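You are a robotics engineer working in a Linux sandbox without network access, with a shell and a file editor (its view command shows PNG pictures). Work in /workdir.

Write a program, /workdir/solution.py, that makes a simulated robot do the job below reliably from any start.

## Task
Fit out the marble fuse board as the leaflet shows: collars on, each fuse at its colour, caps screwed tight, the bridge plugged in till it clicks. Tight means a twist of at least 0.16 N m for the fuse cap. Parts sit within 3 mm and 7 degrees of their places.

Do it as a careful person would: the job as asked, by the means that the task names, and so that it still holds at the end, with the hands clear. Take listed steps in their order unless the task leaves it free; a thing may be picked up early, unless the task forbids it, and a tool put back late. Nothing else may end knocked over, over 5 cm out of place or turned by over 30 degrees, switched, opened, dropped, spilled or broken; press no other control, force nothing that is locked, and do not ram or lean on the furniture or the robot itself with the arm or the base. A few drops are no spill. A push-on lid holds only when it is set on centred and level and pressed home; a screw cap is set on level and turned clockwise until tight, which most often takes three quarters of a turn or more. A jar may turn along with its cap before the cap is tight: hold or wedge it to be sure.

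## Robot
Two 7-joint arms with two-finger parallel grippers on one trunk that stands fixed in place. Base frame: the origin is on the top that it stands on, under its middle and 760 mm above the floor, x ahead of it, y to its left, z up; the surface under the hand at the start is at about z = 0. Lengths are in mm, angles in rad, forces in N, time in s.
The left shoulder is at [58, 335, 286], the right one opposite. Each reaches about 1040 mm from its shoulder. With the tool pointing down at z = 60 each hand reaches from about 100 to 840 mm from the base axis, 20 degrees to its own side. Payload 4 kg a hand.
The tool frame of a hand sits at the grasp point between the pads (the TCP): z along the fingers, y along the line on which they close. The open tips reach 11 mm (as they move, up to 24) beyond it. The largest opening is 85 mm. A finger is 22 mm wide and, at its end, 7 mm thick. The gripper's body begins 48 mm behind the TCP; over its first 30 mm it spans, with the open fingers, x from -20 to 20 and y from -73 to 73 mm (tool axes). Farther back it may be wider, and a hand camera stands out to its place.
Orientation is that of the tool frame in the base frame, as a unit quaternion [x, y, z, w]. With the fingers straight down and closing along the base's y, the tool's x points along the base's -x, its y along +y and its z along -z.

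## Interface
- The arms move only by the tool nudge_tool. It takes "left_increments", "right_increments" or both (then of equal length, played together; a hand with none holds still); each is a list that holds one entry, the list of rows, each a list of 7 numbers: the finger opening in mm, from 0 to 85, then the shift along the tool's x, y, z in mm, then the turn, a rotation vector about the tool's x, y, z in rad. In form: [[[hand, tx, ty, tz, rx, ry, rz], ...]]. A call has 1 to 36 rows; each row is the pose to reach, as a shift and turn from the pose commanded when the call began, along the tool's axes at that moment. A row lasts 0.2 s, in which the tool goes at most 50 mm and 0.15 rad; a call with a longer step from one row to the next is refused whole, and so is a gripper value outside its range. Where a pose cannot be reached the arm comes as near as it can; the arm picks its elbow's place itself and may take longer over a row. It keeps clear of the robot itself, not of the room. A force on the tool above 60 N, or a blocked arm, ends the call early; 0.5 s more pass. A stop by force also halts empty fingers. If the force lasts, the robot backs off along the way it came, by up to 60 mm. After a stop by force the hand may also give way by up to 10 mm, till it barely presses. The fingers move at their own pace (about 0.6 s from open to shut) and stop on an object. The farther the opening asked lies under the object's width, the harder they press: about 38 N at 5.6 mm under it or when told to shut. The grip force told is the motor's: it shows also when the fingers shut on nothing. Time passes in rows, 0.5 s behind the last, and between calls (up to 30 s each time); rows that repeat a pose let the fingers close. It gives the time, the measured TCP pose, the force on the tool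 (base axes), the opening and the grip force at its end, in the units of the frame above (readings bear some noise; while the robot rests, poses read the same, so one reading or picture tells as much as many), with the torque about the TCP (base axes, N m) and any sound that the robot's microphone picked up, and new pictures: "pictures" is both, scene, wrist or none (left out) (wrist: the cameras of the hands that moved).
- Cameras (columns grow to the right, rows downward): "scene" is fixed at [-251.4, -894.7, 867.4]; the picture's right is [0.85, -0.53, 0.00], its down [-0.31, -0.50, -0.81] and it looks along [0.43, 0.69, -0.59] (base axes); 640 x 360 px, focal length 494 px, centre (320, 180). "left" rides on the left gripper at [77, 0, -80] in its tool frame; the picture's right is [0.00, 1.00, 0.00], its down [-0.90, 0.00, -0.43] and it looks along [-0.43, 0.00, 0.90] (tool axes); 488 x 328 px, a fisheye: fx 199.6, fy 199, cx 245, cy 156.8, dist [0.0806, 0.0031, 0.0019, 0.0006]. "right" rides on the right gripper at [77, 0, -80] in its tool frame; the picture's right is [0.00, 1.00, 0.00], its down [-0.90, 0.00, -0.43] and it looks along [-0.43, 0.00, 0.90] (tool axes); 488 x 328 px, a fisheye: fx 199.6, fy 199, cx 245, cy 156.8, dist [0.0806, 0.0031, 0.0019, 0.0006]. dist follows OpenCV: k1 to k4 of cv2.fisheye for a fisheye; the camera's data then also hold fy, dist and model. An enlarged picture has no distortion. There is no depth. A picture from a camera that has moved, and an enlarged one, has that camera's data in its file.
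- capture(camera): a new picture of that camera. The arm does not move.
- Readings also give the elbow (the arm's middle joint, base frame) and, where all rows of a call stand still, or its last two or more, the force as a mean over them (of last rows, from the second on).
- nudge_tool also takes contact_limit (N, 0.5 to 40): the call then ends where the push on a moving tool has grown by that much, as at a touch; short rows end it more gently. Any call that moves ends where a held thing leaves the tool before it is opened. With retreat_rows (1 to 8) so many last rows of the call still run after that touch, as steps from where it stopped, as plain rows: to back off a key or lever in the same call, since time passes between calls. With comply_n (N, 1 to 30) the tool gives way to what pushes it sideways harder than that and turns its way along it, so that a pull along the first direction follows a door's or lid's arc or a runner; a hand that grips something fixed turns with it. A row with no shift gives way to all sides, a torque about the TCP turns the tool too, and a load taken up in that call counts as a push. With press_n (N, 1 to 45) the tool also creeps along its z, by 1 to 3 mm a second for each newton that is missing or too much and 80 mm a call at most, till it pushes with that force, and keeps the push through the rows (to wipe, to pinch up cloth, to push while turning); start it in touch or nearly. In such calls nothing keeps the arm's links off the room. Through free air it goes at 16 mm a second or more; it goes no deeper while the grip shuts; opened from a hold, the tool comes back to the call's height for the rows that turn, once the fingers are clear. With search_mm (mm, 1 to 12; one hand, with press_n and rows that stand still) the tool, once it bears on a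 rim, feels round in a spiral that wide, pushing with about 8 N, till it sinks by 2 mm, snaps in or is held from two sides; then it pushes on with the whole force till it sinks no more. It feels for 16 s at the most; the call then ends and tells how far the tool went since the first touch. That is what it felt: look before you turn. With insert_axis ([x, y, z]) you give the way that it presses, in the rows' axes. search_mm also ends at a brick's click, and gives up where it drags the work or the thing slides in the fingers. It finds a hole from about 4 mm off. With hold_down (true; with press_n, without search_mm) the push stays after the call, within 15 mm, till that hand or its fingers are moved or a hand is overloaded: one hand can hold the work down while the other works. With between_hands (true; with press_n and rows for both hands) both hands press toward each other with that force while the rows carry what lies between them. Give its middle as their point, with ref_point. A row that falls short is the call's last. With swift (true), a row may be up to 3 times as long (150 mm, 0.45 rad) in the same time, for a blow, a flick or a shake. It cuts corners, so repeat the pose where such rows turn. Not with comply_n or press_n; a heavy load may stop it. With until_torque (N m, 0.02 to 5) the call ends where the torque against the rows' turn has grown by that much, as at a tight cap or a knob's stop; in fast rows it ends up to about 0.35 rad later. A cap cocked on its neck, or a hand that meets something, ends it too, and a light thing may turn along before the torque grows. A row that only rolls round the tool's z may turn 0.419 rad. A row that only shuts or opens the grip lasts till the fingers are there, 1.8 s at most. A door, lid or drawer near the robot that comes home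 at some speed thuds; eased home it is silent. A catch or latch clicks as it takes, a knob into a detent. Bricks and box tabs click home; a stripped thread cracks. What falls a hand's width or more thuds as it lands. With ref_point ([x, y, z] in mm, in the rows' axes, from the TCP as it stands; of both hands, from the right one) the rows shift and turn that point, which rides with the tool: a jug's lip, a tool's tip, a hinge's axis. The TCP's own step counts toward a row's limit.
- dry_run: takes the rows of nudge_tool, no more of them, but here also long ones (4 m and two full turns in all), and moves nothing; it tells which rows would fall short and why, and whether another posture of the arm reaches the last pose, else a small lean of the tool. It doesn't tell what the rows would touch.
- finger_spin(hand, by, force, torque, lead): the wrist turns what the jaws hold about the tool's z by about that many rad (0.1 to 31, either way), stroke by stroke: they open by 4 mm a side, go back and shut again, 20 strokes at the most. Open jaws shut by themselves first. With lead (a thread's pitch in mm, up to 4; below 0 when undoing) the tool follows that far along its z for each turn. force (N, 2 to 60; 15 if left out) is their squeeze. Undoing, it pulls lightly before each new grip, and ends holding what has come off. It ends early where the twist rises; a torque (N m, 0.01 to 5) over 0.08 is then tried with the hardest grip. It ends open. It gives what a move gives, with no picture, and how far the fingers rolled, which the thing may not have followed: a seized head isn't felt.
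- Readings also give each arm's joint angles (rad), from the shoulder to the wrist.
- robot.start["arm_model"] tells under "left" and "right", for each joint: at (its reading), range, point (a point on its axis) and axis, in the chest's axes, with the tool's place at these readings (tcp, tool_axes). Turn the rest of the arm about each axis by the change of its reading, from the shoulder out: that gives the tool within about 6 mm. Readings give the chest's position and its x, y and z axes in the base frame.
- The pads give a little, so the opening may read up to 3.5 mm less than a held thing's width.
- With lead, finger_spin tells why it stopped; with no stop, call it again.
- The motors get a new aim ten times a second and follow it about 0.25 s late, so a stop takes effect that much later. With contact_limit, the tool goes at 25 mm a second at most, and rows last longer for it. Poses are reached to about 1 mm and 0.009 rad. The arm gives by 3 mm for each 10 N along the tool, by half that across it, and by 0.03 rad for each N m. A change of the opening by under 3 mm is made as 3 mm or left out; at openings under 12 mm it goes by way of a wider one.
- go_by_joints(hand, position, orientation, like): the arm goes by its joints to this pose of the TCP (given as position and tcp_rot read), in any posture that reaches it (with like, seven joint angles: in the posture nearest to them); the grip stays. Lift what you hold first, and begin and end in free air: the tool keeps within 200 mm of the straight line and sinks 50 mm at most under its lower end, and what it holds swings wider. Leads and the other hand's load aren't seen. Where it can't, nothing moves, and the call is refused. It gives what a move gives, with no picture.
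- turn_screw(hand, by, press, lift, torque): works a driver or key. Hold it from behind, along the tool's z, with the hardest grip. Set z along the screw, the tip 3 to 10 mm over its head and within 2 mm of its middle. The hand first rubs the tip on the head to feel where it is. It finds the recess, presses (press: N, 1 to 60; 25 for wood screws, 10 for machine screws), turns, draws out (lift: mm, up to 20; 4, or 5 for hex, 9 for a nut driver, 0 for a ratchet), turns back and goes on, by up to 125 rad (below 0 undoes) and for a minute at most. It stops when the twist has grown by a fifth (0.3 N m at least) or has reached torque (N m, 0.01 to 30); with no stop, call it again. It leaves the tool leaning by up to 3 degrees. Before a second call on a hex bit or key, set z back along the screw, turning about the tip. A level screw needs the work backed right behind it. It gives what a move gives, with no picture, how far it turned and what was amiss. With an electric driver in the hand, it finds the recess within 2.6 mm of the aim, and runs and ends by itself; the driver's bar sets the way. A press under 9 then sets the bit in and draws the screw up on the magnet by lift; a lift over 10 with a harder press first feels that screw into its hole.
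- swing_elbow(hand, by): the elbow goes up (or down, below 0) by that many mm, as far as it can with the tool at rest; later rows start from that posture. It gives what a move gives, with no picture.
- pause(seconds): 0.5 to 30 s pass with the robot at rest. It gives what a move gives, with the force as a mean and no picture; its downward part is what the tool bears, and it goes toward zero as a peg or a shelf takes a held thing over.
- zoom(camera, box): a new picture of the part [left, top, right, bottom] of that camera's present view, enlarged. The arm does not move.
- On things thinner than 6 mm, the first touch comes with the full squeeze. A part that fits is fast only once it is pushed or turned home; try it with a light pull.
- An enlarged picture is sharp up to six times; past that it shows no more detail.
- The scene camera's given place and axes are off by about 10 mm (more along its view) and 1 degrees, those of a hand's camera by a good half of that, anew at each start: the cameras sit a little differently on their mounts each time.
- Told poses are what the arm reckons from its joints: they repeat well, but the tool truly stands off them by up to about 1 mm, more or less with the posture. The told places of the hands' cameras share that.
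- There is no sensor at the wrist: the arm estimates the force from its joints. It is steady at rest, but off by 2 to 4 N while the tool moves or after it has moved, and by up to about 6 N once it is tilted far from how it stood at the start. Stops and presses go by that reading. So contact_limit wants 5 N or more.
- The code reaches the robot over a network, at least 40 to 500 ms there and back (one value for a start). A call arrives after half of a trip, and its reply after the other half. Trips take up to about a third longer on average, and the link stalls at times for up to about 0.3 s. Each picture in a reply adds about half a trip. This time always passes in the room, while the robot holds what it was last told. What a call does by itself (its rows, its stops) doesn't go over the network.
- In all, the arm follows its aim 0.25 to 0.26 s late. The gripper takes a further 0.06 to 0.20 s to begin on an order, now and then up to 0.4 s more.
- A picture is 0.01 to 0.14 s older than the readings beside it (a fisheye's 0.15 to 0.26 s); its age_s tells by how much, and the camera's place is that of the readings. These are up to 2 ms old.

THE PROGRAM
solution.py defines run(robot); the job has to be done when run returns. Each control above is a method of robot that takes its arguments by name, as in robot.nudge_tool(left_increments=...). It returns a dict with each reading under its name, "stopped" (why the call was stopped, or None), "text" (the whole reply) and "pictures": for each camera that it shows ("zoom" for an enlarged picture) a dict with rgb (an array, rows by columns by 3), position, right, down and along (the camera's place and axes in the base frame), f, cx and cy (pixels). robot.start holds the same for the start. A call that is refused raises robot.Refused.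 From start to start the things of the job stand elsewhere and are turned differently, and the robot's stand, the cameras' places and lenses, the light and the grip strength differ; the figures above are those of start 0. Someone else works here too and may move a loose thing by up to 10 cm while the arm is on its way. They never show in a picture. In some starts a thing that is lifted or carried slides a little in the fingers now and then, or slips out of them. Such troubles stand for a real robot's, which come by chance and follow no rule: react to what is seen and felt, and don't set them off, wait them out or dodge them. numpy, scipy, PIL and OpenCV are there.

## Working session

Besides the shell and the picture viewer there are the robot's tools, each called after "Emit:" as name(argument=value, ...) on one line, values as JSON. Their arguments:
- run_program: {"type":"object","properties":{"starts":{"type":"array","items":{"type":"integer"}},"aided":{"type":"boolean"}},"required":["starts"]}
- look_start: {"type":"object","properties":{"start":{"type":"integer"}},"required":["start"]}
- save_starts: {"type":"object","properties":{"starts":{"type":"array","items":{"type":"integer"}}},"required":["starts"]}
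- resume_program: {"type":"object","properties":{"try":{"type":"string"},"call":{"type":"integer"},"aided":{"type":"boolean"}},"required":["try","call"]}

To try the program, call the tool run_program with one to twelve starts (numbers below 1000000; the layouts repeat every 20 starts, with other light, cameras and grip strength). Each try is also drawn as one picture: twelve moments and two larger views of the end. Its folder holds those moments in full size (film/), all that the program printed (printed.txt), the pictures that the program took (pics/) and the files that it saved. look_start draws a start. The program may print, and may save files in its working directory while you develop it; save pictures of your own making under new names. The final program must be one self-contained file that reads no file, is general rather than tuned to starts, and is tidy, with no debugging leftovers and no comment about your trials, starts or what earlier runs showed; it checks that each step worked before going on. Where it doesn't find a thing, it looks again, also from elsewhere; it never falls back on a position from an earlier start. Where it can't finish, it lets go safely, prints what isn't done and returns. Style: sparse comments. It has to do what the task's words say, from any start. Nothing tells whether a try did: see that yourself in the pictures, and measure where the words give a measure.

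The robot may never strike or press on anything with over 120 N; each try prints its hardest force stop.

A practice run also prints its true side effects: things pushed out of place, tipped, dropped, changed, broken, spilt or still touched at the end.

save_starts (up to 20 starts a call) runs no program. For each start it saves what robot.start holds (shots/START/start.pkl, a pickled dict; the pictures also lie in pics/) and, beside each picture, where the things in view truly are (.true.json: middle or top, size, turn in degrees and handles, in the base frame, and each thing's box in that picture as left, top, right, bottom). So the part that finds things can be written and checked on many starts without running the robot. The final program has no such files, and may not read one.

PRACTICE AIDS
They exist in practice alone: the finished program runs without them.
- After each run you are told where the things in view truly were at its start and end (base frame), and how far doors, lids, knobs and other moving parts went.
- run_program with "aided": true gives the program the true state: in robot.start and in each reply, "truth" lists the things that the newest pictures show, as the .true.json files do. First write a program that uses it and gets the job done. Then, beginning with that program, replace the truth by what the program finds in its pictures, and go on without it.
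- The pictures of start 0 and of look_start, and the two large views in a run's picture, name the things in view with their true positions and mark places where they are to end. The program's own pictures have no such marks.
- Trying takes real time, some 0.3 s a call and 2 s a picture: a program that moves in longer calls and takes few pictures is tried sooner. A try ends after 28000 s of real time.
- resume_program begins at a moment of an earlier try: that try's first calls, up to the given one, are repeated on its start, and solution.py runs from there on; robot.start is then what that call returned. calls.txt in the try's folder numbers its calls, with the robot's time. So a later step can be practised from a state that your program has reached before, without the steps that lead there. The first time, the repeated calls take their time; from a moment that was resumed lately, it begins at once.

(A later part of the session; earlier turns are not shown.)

Emit:
run_program(starts=[220,221,223,224,227,229,232,233,234,235,238,239], aided=true)

```text
start 220: the program ran to its end; ended at 742 s after 267 calls; force stops 0; side effects: none; picture: runs/012_start220/film.png
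truly, at the start (base frame, mm): marble fuse board middle [257.0, 17.0, 30.0], turned -87.0 degrees; socket collar middle [225.0, 365.0, 19.0], turned -90.0 degrees; green fuse middle [300.0, 290.0, 35.0], turned -90.0 degrees; socket collar middle [225.0, 290.0, 19.0], turned -90.0 degrees; red fuse middle [300.0, 215.0, 35.0], turned -90.0 degrees; socket collar middle [209.0, 183.0, 19.0], turned -104.0 degrees; blue fuse middle [300.0, 365.0, 35.0], turned -90.0 degrees; two pin bridge middle [304.0, -374.0, 9.0], turned -139.0 degrees; fuse cap middle [282.0, -205.0, 28.0], turned 88.0 degrees; fuse cap middle [225.0, -230.0, 28.0], turned -90.0 degrees; fuse cap middle [188.0, -328.0, 28.0], turned -70.0 degrees; coffee mill crank middle [600.0, 36.0, 237.0], turned to 0.0 degrees (shut 0.0, open 360.0); nutcracker lever middle [602.0, 448.0, 200.0], turned to 100.0 degrees (shut 0.0, open 100.0); fuse board leaflet middle [584.0, -157.0, 133.0], turned -89.0 degrees; nutcracker middle [463.0, 448.0, 29.0], turned -90.0 degrees; fuse rack middle [260.0, 290.0, 16.0], turned -90.0 degrees
truly, at the end (base frame, mm): marble fuse board middle [257.0, 16.0, 30.0], turned -87.0 degrees; socket collar middle [239.0, 83.0, 45.0], turned -75.0 degrees; green fuse middle [240.0, 84.0, 53.0], turned -87.0 degrees; socket collar middle [243.0, 15.0, 45.0], turned -99.0 degrees; red fuse middle [243.0, 16.0, 53.0], turned -153.0 degrees; socket collar middle [246.0, -52.0, 45.0], turned -82.0 degrees; blue fuse middle [245.0, -52.0, 53.0], turned -60.0 degrees; two pin bridge middle [309.0, -47.0, 45.0], turned 93.0 degrees; fuse cap middle [246.0, -52.0, 66.0], turned 87.0 degrees; fuse cap middle [243.0, 16.0, 66.0], turned -84.0 degrees; fuse cap middle [239.0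, 84.0, 66.0], turned -105.0 degrees; crisper box middle [425.0, 606.0, 86.0], turned -90.0 degrees; nutcracker lever middle [602.0, 448.0, 200.0], turned to 100.0 degrees (shut 0.0, open 100.0)
truly, parts that move: coffee mill crank turns from 0 (shut) to 360 (open) degrees: 0 at the start, 0 to 0 on the way, 0 at the end; nutcracker lever turns from 0 (shut) to 100 (open) degrees: 100 at the start, 100 to 100 on the way, 100 at the end
The fuse board is fitted out.
sim time 742 real 3657

start 221: the program ran to its end; ended at 675 s after 267 calls; force stops 0; side effects: none; picture: runs/012_start221/film.png
truly, at the start (base frame, mm): marble fuse board middle [310.0, 80.0, 30.0], turned -90.0 degrees; socket collar middle [257.0, 451.0, 19.0], turned 144.0 degrees; green fuse middle [350.0, 340.0, 35.0], turned -90.0 degrees; socket collar middle [275.0, 340.0, 19.0], turned -90.0 degrees; red fuse middle [350.0, 265.0, 35.0], turned -90.0 degrees; socket collar middle [275.0, 265.0, 19.0], turned -90.0 degrees; blue fuse middle [350.0, 415.0, 35.0], turned -90.0 degrees; two pin bridge middle [341.0, -329.0, 9.0], turned -53.0 degrees; fuse cap middle [247.0, -104.0, 28.0], turned 131.0 degrees; fuse cap middle [239.0, -175.0, 28.0], turned -89.0 degrees; fuse cap middle [252.0, -349.0, 18.0], turned 43.0 degrees; nutcracker lever middle [653.0, 498.0, 200.0], turned to 100.0 degrees (shut 0.0, open 100.0); nutcracker middle [513.0, 498.0, 29.0], turned -90.0 degrees; crisper box middle [475.0, 656.0, 86.0], turned -90.0 degrees; coffee mill crank middle [650.0, 86.0, 237.0], turned to 0.0 degrees (shut 0.0, open 360.0); fuse rack middle [310.0, 340.0, 16.0], turned -90.0 degrees
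truly, at the end (base frame, mm): marble fuse board middle [310.0, 80.0, 30.0], turned -90.0 degrees; socket collar middle [296.0, 11.0, 45.0], turned 144.0 degrees; green fuse middle [297.0, 148.0, 53.0], turned -148.0 degrees; socket collar middle [296.0, 148.0, 45.0], turned -94.0 degrees; red fuse middle [297.0, 80.0, 53.0], turned -83.0 degrees; socket collar middle [296.0, 80.0, 45.0], turned -81.0 degrees; blue fuse middle [297.0, 11.0, 53.0], turned 148.0 degrees; two pin bridge middle [359.0, 14.0, 45.0], turned 89.0 degrees; fuse cap middle [296.0, 12.0, 66.0], turned 139.0 degrees; fuse cap middle [296.0, 80.0, 66.0], turned -22.0 degrees; fuse cap middle [296.0, 148.0, 66.0], turned 25.0 degrees
truly, parts that move: nutcracker lever turns from 0 (shut) to 100 (open) degrees: 100 at the start, 100 to 100 on the way, 100 at the end; coffee mill crank turns from 0 (shut) to 360 (open) degrees: 0 at the start, 0 to 0 on the way, 0 at the end
The fuse board is fitted out.
sim time 675 real 3340

start 223: the program ran to its end; ended at 800 s after 285 calls; force stops 0; side effects: none; picture: runs/012_start223/film.png
truly, at the start (base frame, mm): marble fuse board middle [352.0, -17.0, 30.0], turned 85.0 degrees; socket collar middle [271.0, 325.0, 19.0], turned 25.0 degrees; green fuse middle [416.0, 211.0, 11.0], turned 92.0 degrees; socket collar middle [275.0, 240.0, 19.0], turned -90.0 degrees; red fuse middle [350.0, 165.0, 35.0], turned -90.0 degrees; socket collar middle [275.0, 165.0, 19.0], turned -90.0 degrees; blue fuse middle [350.0, 315.0, 35.0], turned -90.0 degrees; two pin bridge middle [350.0, -355.0, 33.0], turned -90.0 degrees; fuse cap middle [271.0, -238.0, 28.0], turned 47.0 degrees; fuse cap middle [332.0, -298.0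, 28.0], turned 4.0 degrees; fuse cap middle [248.0, -382.0, 28.0], turned -179.0 degrees; fuse board leaflet middle [630.0, -332.0, 133.0], turned -81.0 degrees; coffee mill crank middle [650.0, -14.0, 237.0], turned to 0.0 degrees (shut 0.0, open 360.0); fuse rack middle [310.0, 240.0, 16.0], turned -90.0 degrees; nutcracker lever middle [653.0, 398.0, 200.0], turned to 100.0 degrees (shut 0.0, open 100.0); cap board middle [310.0, -280.0, 13.0], turned -90.0 degrees
truly, at the end (base frame, mm): marble fuse board middle [351.0, -17.0, 30.0], turned 85.0 degrees; socket collar middle [359.0, -86.0, 45.0], turned 43.0 degrees; green fuse middle [359.0, -86.0, 53.0], turned -112.0 degrees; socket collar middle [366.0, -18.0, 45.0], turned -65.0 degrees; red fuse middle [365.0, -19.0, 53.0], turned -96.0 degrees; socket collar middle [372.0, 49.0, 45.0], turned -53.0 degrees; blue fuse middle [371.0, 50.0, 53.0], turned -154.0 degrees; two pin bridge middle [309.0, 53.0, 45.0], turned -95.0 degrees; fuse cap middle [372.0, 49.0, 66.0], turned 118.0 degrees; fuse cap middle [359.0, -86.0, 66.0], turned 41.0 degrees; fuse cap middle [365.0, -18.0, 66.0], turned 162.0 degrees; crisper box middle [475.0, 556.0, 86.0], turned -90.0 degrees
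truly, parts that move: coffee mill crank turns from 0 (shut) to 360 (open) degrees: 0 at the start, 0 to 0 on the way, 0 at the end; nutcracker lever turns from 0 (shut) to 100 (open) degrees: 100 at the start, 100 to 100 on the way, 100 at the end
collar on the green socket: the fingers touched something on the way down
The fuse board is fitted out.
sim time 800 real 3851

start 224: the program ran to its end; ended at 775 s after 290 calls; force stops 0; side effects: none; picture: runs/012_start224/film.png
truly, at the start (base frame, mm): marble fuse board middle [211.0, 20.0, 30.0], turned -96.0 degrees; socket collar middle [176.0, 402.0, 19.0], turned -177.0 degrees; green fuse middle [250.0, 290.0, 35.0], turned -90.0 degrees; socket collar middle [175.0, 290.0, 19.0], turned -90.0 degrees; red fuse middle [250.0, 215.0, 35.0], turned -90.0 degrees; socket collar middle [175.0, 215.0, 19.0], turned -90.0 degrees; blue fuse middle [206.0, 345.0, 35.0], turned 43.0 degrees; two pin bridge middle [213.0, -288.0, 19.0], turned -13.0 degrees; fuse cap middle [175.0, -155.0, 28.0], turned -90.0 degrees; fuse cap middle [139.0, -243.0, 28.0], turned 30.0 degrees; fuse cap middle [198.0, -400.0, 18.0], turned 48.0 degrees; nutcracker lever middle [553.0, 448.0, 200.0], turned to 100.0 degrees (shut 0.0, open 100.0); coffee mill crank middle [550.0, 36.0, 237.0], turned to 0.0 degrees (shut 0.0, open 360.0); nutcracker middle [413.0, 448.0, 29.0], turned -90.0 degrees; fuse rack middle [210.0, 290.0, 16.0], turned -90.0 degrees; crisper box middle [375.0, 606.0, 86.0], turned -90.0 degrees
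truly, at the end (base frame, mm): marble fuse board middle [211.0, 20.0, 30.0], turned -96.0 degrees; socket collar middle [203.0, 89.0, 45.0], turned -135.0 degrees; green fuse middle [203.0, 89.0, 53.0], turned -67.0 degrees; socket collar middle [197.0, 22.0, 45.0], turned -80.0 degrees; red fuse middle [197.0, 22.0, 53.0], turned -56.0 degrees; socket collar middle [190.0, -46.0, 45.0], turned -38.0 degrees; blue fuse middle [190.0, -46.0, 53.0], turned 85.0 degrees; two pin bridge middle [253.0, -51.0, 45.0], turned 85.0 degrees; fuse cap middle [197.0, 21.0, 66.0], turned -26.0 degrees; fuse cap middle [190.0, -46.0, 66.0], turned 1.0 degrees; fuse cap middle [204.0, 89.0, 66.0], turned 58.0 degrees; crisper box middle [375.0, 606.0, 86.0], turned -90.0 degrees; nutcracker lever middle [553.0, 448.0, 200.0], turned to 100.0 degrees (shut 0.0, open 100.0)
truly, parts that move: nutcracker lever turns from 0 (shut) to 100 (open) degrees: 100 at the start, 100 to 100 on the way, 100 at the end; coffee mill crank turns from 0 (shut) to 360 (open) degrees: 0 at the start, 0 to 0 on the way, 0 at the end
bridge: the fingers did not close on the part
The fuse board is fitted out.
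sim time 775 real 3731

start 227: the program ran to its end; ended at 856 s after 286 calls; force stops 0; side effects: none; picture: runs/012_start227/film.png
truly, at the start (base frame, mm): marble fuse board middle [259.0, 20.0, 30.0], turned -92.0 degrees; socket collar middle [211.0, 398.0, 19.0], turned -146.0 degrees; green fuse middle [330.0, 318.0, 35.0], turned 27.0 degrees; socket collar middle [239.0, 298.0, 19.0], turned -170.0 degrees; red fuse middle [300.0, 215.0, 35.0], turned -90.0 degrees; socket collar middle [240.0, 193.0, 19.0], turned -146.0 degrees; blue fuse middle [300.0, 365.0, 35.0], turned -90.0 degrees; two pin bridge middle [282.0, -382.0, 9.0], turned -176.0 degrees; fuse cap middle [218.0, -142.0, 28.0], turned -77.0 degrees; fuse cap middle [250.0, -225.0, 28.0], turned 43.0 degrees; fuse cap middle [200.0, -336.0, 28.0], turned 88.0 degrees; nutcracker lever middle [603.0, 448.0, 200.0], turned to 100.0 degrees (shut 0.0, open 100.0); coffee mill crank middle [600.0, 36.0, 237.0], turned to 0.0 degrees (shut 0.0, open 360.0); nutcracker middle [463.0, 448.0, 29.0], turned -90.0 degrees; crisper box middle [425.0, 606.0, 86.0], turned -90.0 degrees; fuse rack middle [260.0, 290.0, 16.0], turned -90.0 degrees
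truly, at the end (base frame, mm): marble fuse board middle [259.0, 20.0, 30.0], turned -92.0 degrees; socket collar middle [243.0, -48.0, 45.0], turned -118.0 degrees; green fuse middle [248.0, 88.0, 53.0], turned -36.0 degrees; socket collar middle [245.0, 21.0, 45.0], turned 144.0 degrees; red fuse middle [245.0, 20.0, 53.0], turned -118.0 degrees; socket collar middle [247.0, 88.0, 45.0], turned -170.0 degrees; blue fuse middle [244.0, -48.0, 53.0], turned -92.0 degrees; two pin bridge middle [306.0, -48.0, 45.0], turned 89.0 degrees; fuse cap middle [243.0, -48.0, 66.0], turned -91.0 degrees; fuse cap middle [245.0, 20.0, 66.0], turned 103.0 degrees; fuse cap middle [247.0, 88.0, 66.0], turned 40.0 degrees; crisper box middle [425.0, 606.0, 86.0], turned -90.0 degrees; nutcracker lever middle [603.0, 448.0, 200.0], turned to 100.0 degrees (shut 0.0, open 100.0)
truly, parts that move: nutcracker lever turns from 0 (shut) to 100 (open) degrees: 100 at the start, 100 to 100 on the way, 100 at the end; coffee mill crank turns from 0 (shut) to 360 (open) degrees: 0 at the start, 0 to 0 on the way, 0 at the end
The fuse board is fitted out.
sim time 856 real 4199

start 229: the program ran to its end; ended at 950 s after 337 calls; force stops 0; side effects: none; picture: runs/012_start229/film.png
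truly, at the start (base frame, mm): marble fuse board middle [352.0, 29.0, 30.0], turned 57.0 degrees; socket collar middle [275.0, 431.0, 9.0], turned -37.0 degrees; green fuse middle [350.0, 290.0, 35.0], turned -90.0 degrees; socket collar middle [239.0, 314.0, 19.0], turned -137.0 degrees; red fuse middle [350.0, 215.0, 35.0], turned -90.0 degrees; socket collar middle [275.0, 215.0, 19.0], turned -90.0 degrees; blue fuse middle [350.0, 365.0, 35.0], turned -90.0 degrees; two pin bridge middle [318.0, -367.0, 9.0], turned -90.0 degrees; fuse cap middle [300.0, -157.0, 28.0], turned -172.0 degrees; fuse cap middle [243.0, -222.0, 28.0], turned -38.0 degrees; fuse cap middle [207.0, -410.0, 18.0], turned -7.0 degrees; nutcracker lever middle [652.0, 448.0, 200.0], turned to 100.0 degrees (shut 0.0, open 100.0); coffee mill crank middle [650.0, 36.0, 237.0], turned to 0.0 degrees (shut 0.0, open 360.0); fuse rack middle [310.0, 290.0, 16.0], turned -90.0 degrees; fuse board leaflet middle [636.0, -269.0, 133.0], turned -91.0 degrees; cap board middle [310.0, -230.0, 13.0], turned -90.0 degrees
truly, at the end (base frame, mm): marble fuse board middle [352.0, 29.0, 30.0], turned 57.0 degrees; socket collar middle [402.0, 79.0, 45.0], turned 109.0 degrees; green fuse middle [327.0, -36.0, 53.0], turned -120.0 degrees; socket collar middle [327.0, -35.0, 45.0], turned -67.0 degrees; red fuse middle [364.0, 21.0, 53.0], turned -93.0 degrees; socket collar middle [365.0, 22.0, 45.0], turned -55.0 degrees; blue fuse middle [402.0, 78.0, 53.0], turned -95.0 degrees; two pin bridge middle [348.0, 111.0, 45.0], turned 57.0 degrees; fuse cap middle [364.0, 22.0, 66.0], turned -179.0 degrees; fuse cap middle [327.0, -35.0, 66.0], turned -58.0 degrees; fuse cap middle [401.0,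 79.0, 66.0], turned -16.0 degrees; crisper box middle [475.0, 606.0, 86.0], turned -90.0 degrees
truly, parts that move: nutcracker lever turns from 0 (shut) to 100 (open) degrees: 100 at the start, 100 to 100 on the way, 100 at the end; coffee mill crank turns from 0 (shut) to 360 (open) degrees: 0 at the start, 0 to 0 on the way, 0 at the end
cap on the red socket: the part slipped out of the fingers
The fuse board is fitted out.
sim time 950 real 4402

start 232: the program ran to its end; ended at 728 s after 285 calls; force stops 0; side effects: none; picture: runs/012_start232/film.png
truly, at the start (base frame, mm): marble fuse board middle [296.0, -68.0, 30.0], turned -25.0 degrees; socket collar middle [213.0, 325.0, 14.0], turned -127.0 degrees; green fuse middle [300.0, 190.0, 35.0], turned -90.0 degrees; socket collar middle [217.0, 242.0, 19.0], turned 127.0 degrees; red fuse middle [300.0, 115.0, 35.0], turned -90.0 degrees; socket collar middle [225.0, 115.0, 19.0], turned -90.0 degrees; blue fuse middle [300.0, 265.0, 35.0], turned -90.0 degrees; two pin bridge middle [256.0, -375.0, 19.0], turned -89.0 degrees; fuse cap middle [212.0, -226.0, 28.0], turned -177.0 degrees; fuse cap middle [245.0, -307.0, 28.0], turned -160.0 degrees; fuse cap middle [247.0, -434.0, 28.0], turned -176.0 degrees; coffee mill crank middle [600.0, -64.0, 237.0], turned to 0.0 degrees (shut 0.0, open 360.0); fuse board leaflet middle [580.0, -345.0, 133.0], turned -86.0 degrees; nutcracker lever middle [603.0, 348.0, 200.0], turned to 100.0 degrees (shut 0.0, open 100.0); fuse rack middle [260.0, 190.0, 16.0], turned -90.0 degrees; cap board middle [251.0, -324.0, 13.0], turned -88.0 degrees
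truly, at the end (base frame, mm): marble fuse board middle [296.0, -67.0, 30.0], turned -24.0 degrees; socket collar middle [291.0, -80.0, 45.0], turned -43.0 degrees; green fuse middle [229.0, -52.0, 53.0], turned -103.0 degrees; socket collar middle [228.0, -52.0, 45.0], turned 151.0 degrees; red fuse middle [291.0, -80.0, 53.0], turned -89.0 degrees; socket collar middle [352.0, -109.0, 45.0], turned -21.0 degrees; blue fuse middle [352.0, -108.0, 53.0], turned -50.0 degrees; two pin bridge middle [377.0, -50.0, 45.0], turned -24.0 degrees; fuse cap middle [352.0, -108.0, 66.0], turned 167.0 degrees; fuse cap middle [290.0, -80.0, 66.0], turned -156.0 degrees; fuse cap middle [229.0, -52.0, 66.0], turned 136.0 degrees; crisper box middle [425.0, 506.0, 86.0], turned -90.0 degrees
truly, parts that move: coffee mill crank turns from 0 (shut) to 360 (open) degrees: 0 at the start, 0 to 0 on the way, 0 at the end; nutcracker lever turns from 0 (shut) to 100 (open) degrees: 100 at the start, 100 to 100 on the way, 100 at the end
The fuse board is fitted out.
sim time 728 real 3453

start 233: the program ran to its end; ended at 790 s after 329 calls; force stops 0; side effects: none; picture: runs/012_start233/film.png
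truly, at the start (base frame, mm): marble fuse board middle [277.0, -11.0, 30.0], turned 0.0 degrees; socket collar middle [195.0, 414.0, 15.0], turned -37.0 degrees; green fuse middle [300.0, 290.0, 35.0], turned -90.0 degrees; socket collar middle [225.0, 290.0, 19.0], turned -90.0 degrees; red fuse middle [300.0, 215.0, 35.0], turned -90.0 degrees; socket collar middle [225.0, 215.0, 19.0], turned -90.0 degrees; blue fuse middle [300.0, 365.0, 35.0], turned -90.0 degrees; two pin bridge middle [317.0, -389.0, 9.0], turned 80.0 degrees; fuse cap middle [252.0, -186.0, 28.0], turned -61.0 degrees; fuse cap middle [194.0, -248.0, 28.0], turned 174.0 degrees; fuse cap middle [216.0, -322.0, 28.0], turned -63.0 degrees; coffee mill crank middle [600.0, 36.0, 237.0], turned to 0.0 degrees (shut 0.0, open 360.0); fuse board leaflet middle [612.0, -291.0, 133.0], turned -92.0 degrees; nutcracker lever middle [603.0, 448.0, 200.0], turned to 100.0 degrees (shut 0.0, open 100.0); cap board middle [256.0, -258.0, 13.0], turned -82.0 degrees; fuse rack middle [260.0, 290.0, 16.0], turned -90.0 degrees
truly, at the end (base frame, mm): marble fuse board middle [277.0, -11.0, 30.0], turned 0.0 degrees; socket collar middle [344.0, -25.0, 45.0], turned -147.0 degrees; green fuse middle [208.0, -24.0, 53.0], turned -101.0 degrees; socket collar middle [209.0, -25.0, 45.0], turned -63.0 degrees; red fuse middle [277.0, -25.0, 53.0], turned -144.0 degrees; socket collar middle [277.0, -25.0, 45.0], turned -57.0 degrees; blue fuse middle [344.0, -25.0, 53.0], turned -71.0 degrees; two pin bridge middle [343.0, 38.0, 45.0], turned 0.0 degrees; fuse cap middle [209.0, -24.0, 66.0], turned -61.0 degrees; fuse cap middle [345.0, -25.0, 66.0], turned -114.0 degrees; fuse cap middle [277.0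, -25.0, 66.0], turned 15.0 degrees; crisper box middle [425.0, 606.0, 86.0], turned -90.0 degrees; nutcracker lever middle [603.0, 448.0, 200.0], turned to 100.0 degrees (shut 0.0, open 100.0)
truly, parts that move: coffee mill crank turns from 0 (shut) to 360 (open) degrees: 0 at the start, 0 to 0 on the way, 0 at the end; nutcracker lever turns from 0 (shut) to 100 (open) degrees: 100 at the start, 100 to 100 on the way, 100 at the end
blue fuse: the part slipped out of the fingers
The fuse board is fitted out.
sim time 790 real 3836

start 234: the program ran to its end; ended at 828 s after 271 calls; force stops 0; side effects: none; picture: runs/012_start234/film.png
truly, at the start (base frame, mm): marble fuse board middle [267.0, 15.0, 30.0], turned -96.0 degrees; socket collar middle [198.0, 428.0, 14.0], turned -38.0 degrees; green fuse middle [300.0, 290.0, 35.0], turned -90.0 degrees; socket collar middle [225.0, 290.0, 19.0], turned -90.0 degrees; red fuse middle [300.0, 215.0, 35.0], turned -90.0 degrees; socket collar middle [231.0, 197.0, 19.0], turned -59.0 degrees; blue fuse middle [300.0, 365.0, 35.0], turned -90.0 degrees; two pin bridge middle [273.0, -376.0, 9.0], turned -72.0 degrees; fuse cap middle [195.0, -160.0, 28.0], turned 83.0 degrees; fuse cap middle [225.0, -230.0, 28.0], turned -90.0 degrees; fuse cap middle [213.0, -371.0, 18.0], turned -119.0 degrees; nutcracker lever middle [603.0, 448.0, 200.0], turned to 100.0 degrees (shut 0.0, open 100.0); coffee mill crank middle [600.0, 36.0, 237.0], turned to 0.0 degrees (shut 0.0, open 360.0); nutcracker middle [463.0, 448.0, 29.0], turned -90.0 degrees; crisper box middle [425.0, 606.0, 86.0], turned -90.0 degrees; cap board middle [260.0, -230.0, 13.0], turned -90.0 degrees
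truly, at the end (base frame, mm): marble fuse board middle [268.0, 15.0, 30.0], turned -96.0 degrees; socket collar middle [247.0, -51.0, 45.0], turned -91.0 degrees; green fuse middle [262.0, 85.0, 53.0], turned -93.0 degrees; socket collar middle [254.0, 17.0, 45.0], turned -170.0 degrees; red fuse middle [254.0, 17.0, 53.0], turned -95.0 degrees; socket collar middle [261.0, 84.0, 45.0], turned -85.0 degrees; blue fuse middle [247.0, -50.0, 53.0], turned -66.0 degrees; two pin bridge middle [309.0, -56.0, 45.0], turned -97.0 degrees; fuse cap middle [246.0, -51.0, 66.0], turned 77.0 degrees; fuse cap middle [254.0, 17.0, 66.0], turned -20.0 degrees; fuse cap middle [261.0, 84.0, 66.0], turned -115.0 degrees; crisper box middle [425.0, 606.0, 86.0], turned -90.0 degrees; nutcracker lever middle [603.0, 448.0, 200.0], turned to 100.0 degrees (shut 0.0, open 100.0)
truly, parts that move: nutcracker lever turns from 0 (shut) to 100 (open) degrees: 100 at the start, 100 to 100 on the way, 100 at the end; coffee mill crank turns from 0 (shut) to 360 (open) degrees: 0 at the start, 0 to 0 on the way, 0 at the end
The fuse board is fitted out.
sim time 828 real 4090

start 235: the program ran to its end; ended at 707 s after 253 calls; force stops 0; side effects: none; picture: runs/012_start235/film.png
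truly, at the start (base frame, mm): marble fuse board middle [341.0, -18.0, 30.0], turned -76.0 degrees; socket collar middle [275.0, 315.0, 19.0], turned -90.0 degrees; green fuse middle [350.0, 240.0, 35.0], turned -90.0 degrees; socket collar middle [275.0, 240.0, 19.0], turned -90.0 degrees; red fuse middle [350.0, 165.0, 35.0], turned -90.0 degrees; socket collar middle [267.0, 158.0, 19.0], turned -81.0 degrees; blue fuse middle [350.0, 315.0, 35.0], turned -90.0 degrees; two pin bridge middle [348.0, -372.0, 33.0], turned -93.0 degrees; fuse cap middle [325.0, -230.0, 28.0], turned 177.0 degrees; fuse cap middle [251.0, -313.0, 28.0], turned -131.0 degrees; fuse cap middle [281.0, -390.0, 28.0], turned 25.0 degrees; coffee mill crank middle [650.0, -14.0, 237.0], turned to 0.0 degrees (shut 0.0, open 360.0); fuse rack middle [310.0, 240.0, 16.0], turned -90.0 degrees; nutcracker lever middle [652.0, 398.0, 200.0], turned to 100.0 degrees (shut 0.0, open 100.0); fuse board leaflet middle [623.0, -330.0, 133.0], turned -101.0 degrees; cap board middle [312.0, -295.0, 13.0], turned -93.0 degrees
truly, at the end (base frame, mm): marble fuse board middle [341.0, -18.0, 30.0], turned -76.0 degrees; socket collar middle [311.0, 45.0, 45.0], turned -85.0 degrees; green fuse middle [311.0, 45.0, 53.0], turned -95.0 degrees; socket collar middle [328.0, -21.0, 45.0], turned -143.0 degrees; red fuse middle [327.0, -21.0, 53.0], turned -91.0 degrees; socket collar middle [345.0, -87.0, 45.0], turned -23.0 degrees; blue fuse middle [344.0, -87.0, 53.0], turned -76.0 degrees; two pin bridge middle [405.0, -69.0, 45.0], turned -76.0 degrees; fuse cap middle [345.0, -87.0, 66.0], turned -116.0 degrees; fuse cap middle [328.0, -21.0, 66.0], turned -120.0 degrees; fuse cap middle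 [311.0, 45.0, 66.0], turned 30.0 degrees; crisper box middle [475.0, 556.0, 86.0], turned -90.0 degrees
truly, parts that move: coffee mill crank turns from 0 (shut) to 360 (open) degrees: 0 at the start, 0 to 0 on the way, 0 at the end; nutcracker lever turns from 0 (shut) to 100 (open) degrees: 100 at the start, 100 to 100 on the way, 100 at the end
The fuse board is fitted out.
sim time 707 real 3591

start 238: the program ran to its end; ended at 826 s after 339 calls; force stops 0; side effects: none; picture: runs/012_start238/film.png
truly, at the start (base frame, mm): marble fuse board middle [316.0, 48.0, 30.0], turned -87.0 degrees; socket collar middle [275.0, 365.0, 19.0], turned -90.0 degrees; green fuse middle [410.0, 312.0, 11.0], turned -91.0 degrees; socket collar middle [275.0, 290.0, 19.0], turned -90.0 degrees; red fuse middle [350.0, 215.0, 35.0], turned -90.0 degrees; socket collar middle [275.0, 215.0, 19.0], turned -90.0 degrees; blue fuse middle [350.0, 365.0, 35.0], turned -90.0 degrees; two pin bridge middle [344.0, -338.0, 33.0], turned -91.0 degrees; fuse cap middle [321.0, -178.0, 28.0], turned 130.0 degrees; fuse cap middle [312.0, -273.0, 28.0], turned -143.0 degrees; fuse cap middle [290.0, -351.0, 28.0], turned 47.0 degrees; nutcracker lever middle [653.0, 448.0, 200.0], turned to 100.0 degrees (shut 0.0, open 100.0); coffee mill crank middle [650.0, 36.0, 237.0], turned to 0.0 degrees (shut 0.0, open 360.0); fuse board leaflet middle [640.0, -284.0, 133.0], turned -83.0 degrees; nutcracker middle [513.0, 448.0, 29.0], turned -90.0 degrees; cap board middle [305.0, -263.0, 13.0], turned -91.0 degrees
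truly, at the end (base frame, mm): marble fuse board middle [315.0, 48.0, 30.0], turned -88.0 degrees; socket collar middle [299.0, 115.0, 45.0], turned -71.0 degrees; green fuse middle [298.0, 116.0, 53.0], turned -136.0 degrees; socket collar middle [301.0, 47.0, 45.0], turned -39.0 degrees; red fuse middle [301.0, 48.0, 53.0], turned -136.0 degrees; socket collar middle [303.0, -21.0, 45.0], turned -50.0 degrees; blue fuse middle [304.0, -20.0, 53.0], turned 152.0 degrees; two pin bridge middle [366.0, -16.0, 45.0], turned -88.0 degrees; fuse cap middle [304.0, -20.0, 66.0], turned 148.0 degrees; fuse cap middle [301.0, 48.0, 66.0], turned -128.0 degrees; fuse cap middle [299.0, 116.0, 66.0], turned -177.0 degrees; crisper box middle [475.0, 606.0, 86.0], turned -90.0 degrees
truly, parts that move: nutcracker lever turns from 0 (shut) to 100 (open) degrees: 100 at the start, 100 to 100 on the way, 100 at the end; coffee mill crank turns from 0 (shut) to 360 (open) degrees: 0 at the start, 0 to 0 on the way, 0 at the end
collar on the green socket: the fingers did not close on the part
collar on the red socket: the fingers touched something on the way down
The fuse board is fitted out.
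sim time 826 real 4120

start 239: the program ran to its end; ended at 849 s after 316 calls; force stops 0; side effects: none; picture: runs/012_start239/film.png
truly, at the start (base frame, mm): marble fuse board middle [257.0, 30.0, 30.0], turned -91.0 degrees; socket collar middle [222.0, 420.0, 15.0], turned 141.0 degrees; green fuse middle [300.0, 290.0, 35.0], turned -90.0 degrees; socket collar middle [225.0, 290.0, 19.0], turned -90.0 degrees; red fuse middle [300.0, 215.0, 35.0], turned -90.0 degrees; socket collar middle [225.0, 191.0, 19.0], turned -118.0 degrees; blue fuse middle [300.0, 365.0, 35.0], turned -90.0 degrees; two pin bridge middle [352.0, -345.0, 11.0], turned -134.0 degrees; fuse cap middle [190.0, -199.0, 28.0], turned -69.0 degrees; fuse cap middle [266.0, -245.0, 28.0], turned 94.0 degrees; fuse cap middle [257.0, -343.0, 28.0], turned 124.0 degrees; coffee mill crank middle [600.0, 36.0, 237.0], turned to 0.0 degrees (shut 0.0, open 360.0); nutcracker lever middle [602.0, 448.0, 200.0], turned to 100.0 degrees (shut 0.0, open 100.0); fuse board leaflet middle [586.0, -224.0, 133.0], turned -87.0 degrees; nutcracker middle [463.0, 448.0, 29.0], turned -90.0 degrees; fuse rack middle [260.0, 290.0, 16.0], turned -90.0 degrees
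truly, at the end (base frame, mm): marble fuse board middle [257.0, 30.0, 30.0], turned -90.0 degrees; socket collar middle [242.0, -38.0, 45.0], turned -173.0 degrees; green fuse middle [243.0, 98.0, 53.0], turned -128.0 degrees; socket collar middle [244.0, 97.0, 45.0], turned -85.0 degrees; red fuse middle [243.0, 30.0, 53.0], turned -147.0 degrees; socket collar middle [243.0, 30.0, 45.0], turned -166.0 degrees; blue fuse middle [242.0, -38.0, 53.0], turned -88.0 degrees; two pin bridge middle [305.0, -37.0, 45.0], turned -90.0 degrees; fuse cap middle [243.0, 98.0, 66.0], turned -166.0 degrees; fuse cap middle [243.0, 30.0, 66.0], turned 155.0 degrees; fuse cap middle [242.0, -38.0, 66.0], turned 29.0 degrees; crisper box middle [425.0, 606.0, 86.0], turned -90.0 degrees; nutcracker lever middle [602.0, 448.0, 200.0], turned to 100.0 degrees (shut 0.0, open 100.0)
truly, parts that move: coffee mill crank turns from 0 (shut) to 360 (open) degrees: 0 at the start, 0 to 0 on the way, 0 at the end; nutcracker lever turns from 0 (shut) to 100 (open) degrees: 100 at the start, 100 to 100 on the way, 100 at the end
cap on the green socket: the part slipped out of the fingers
The fuse board is fitted out.
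sim time 848 real 4073
```

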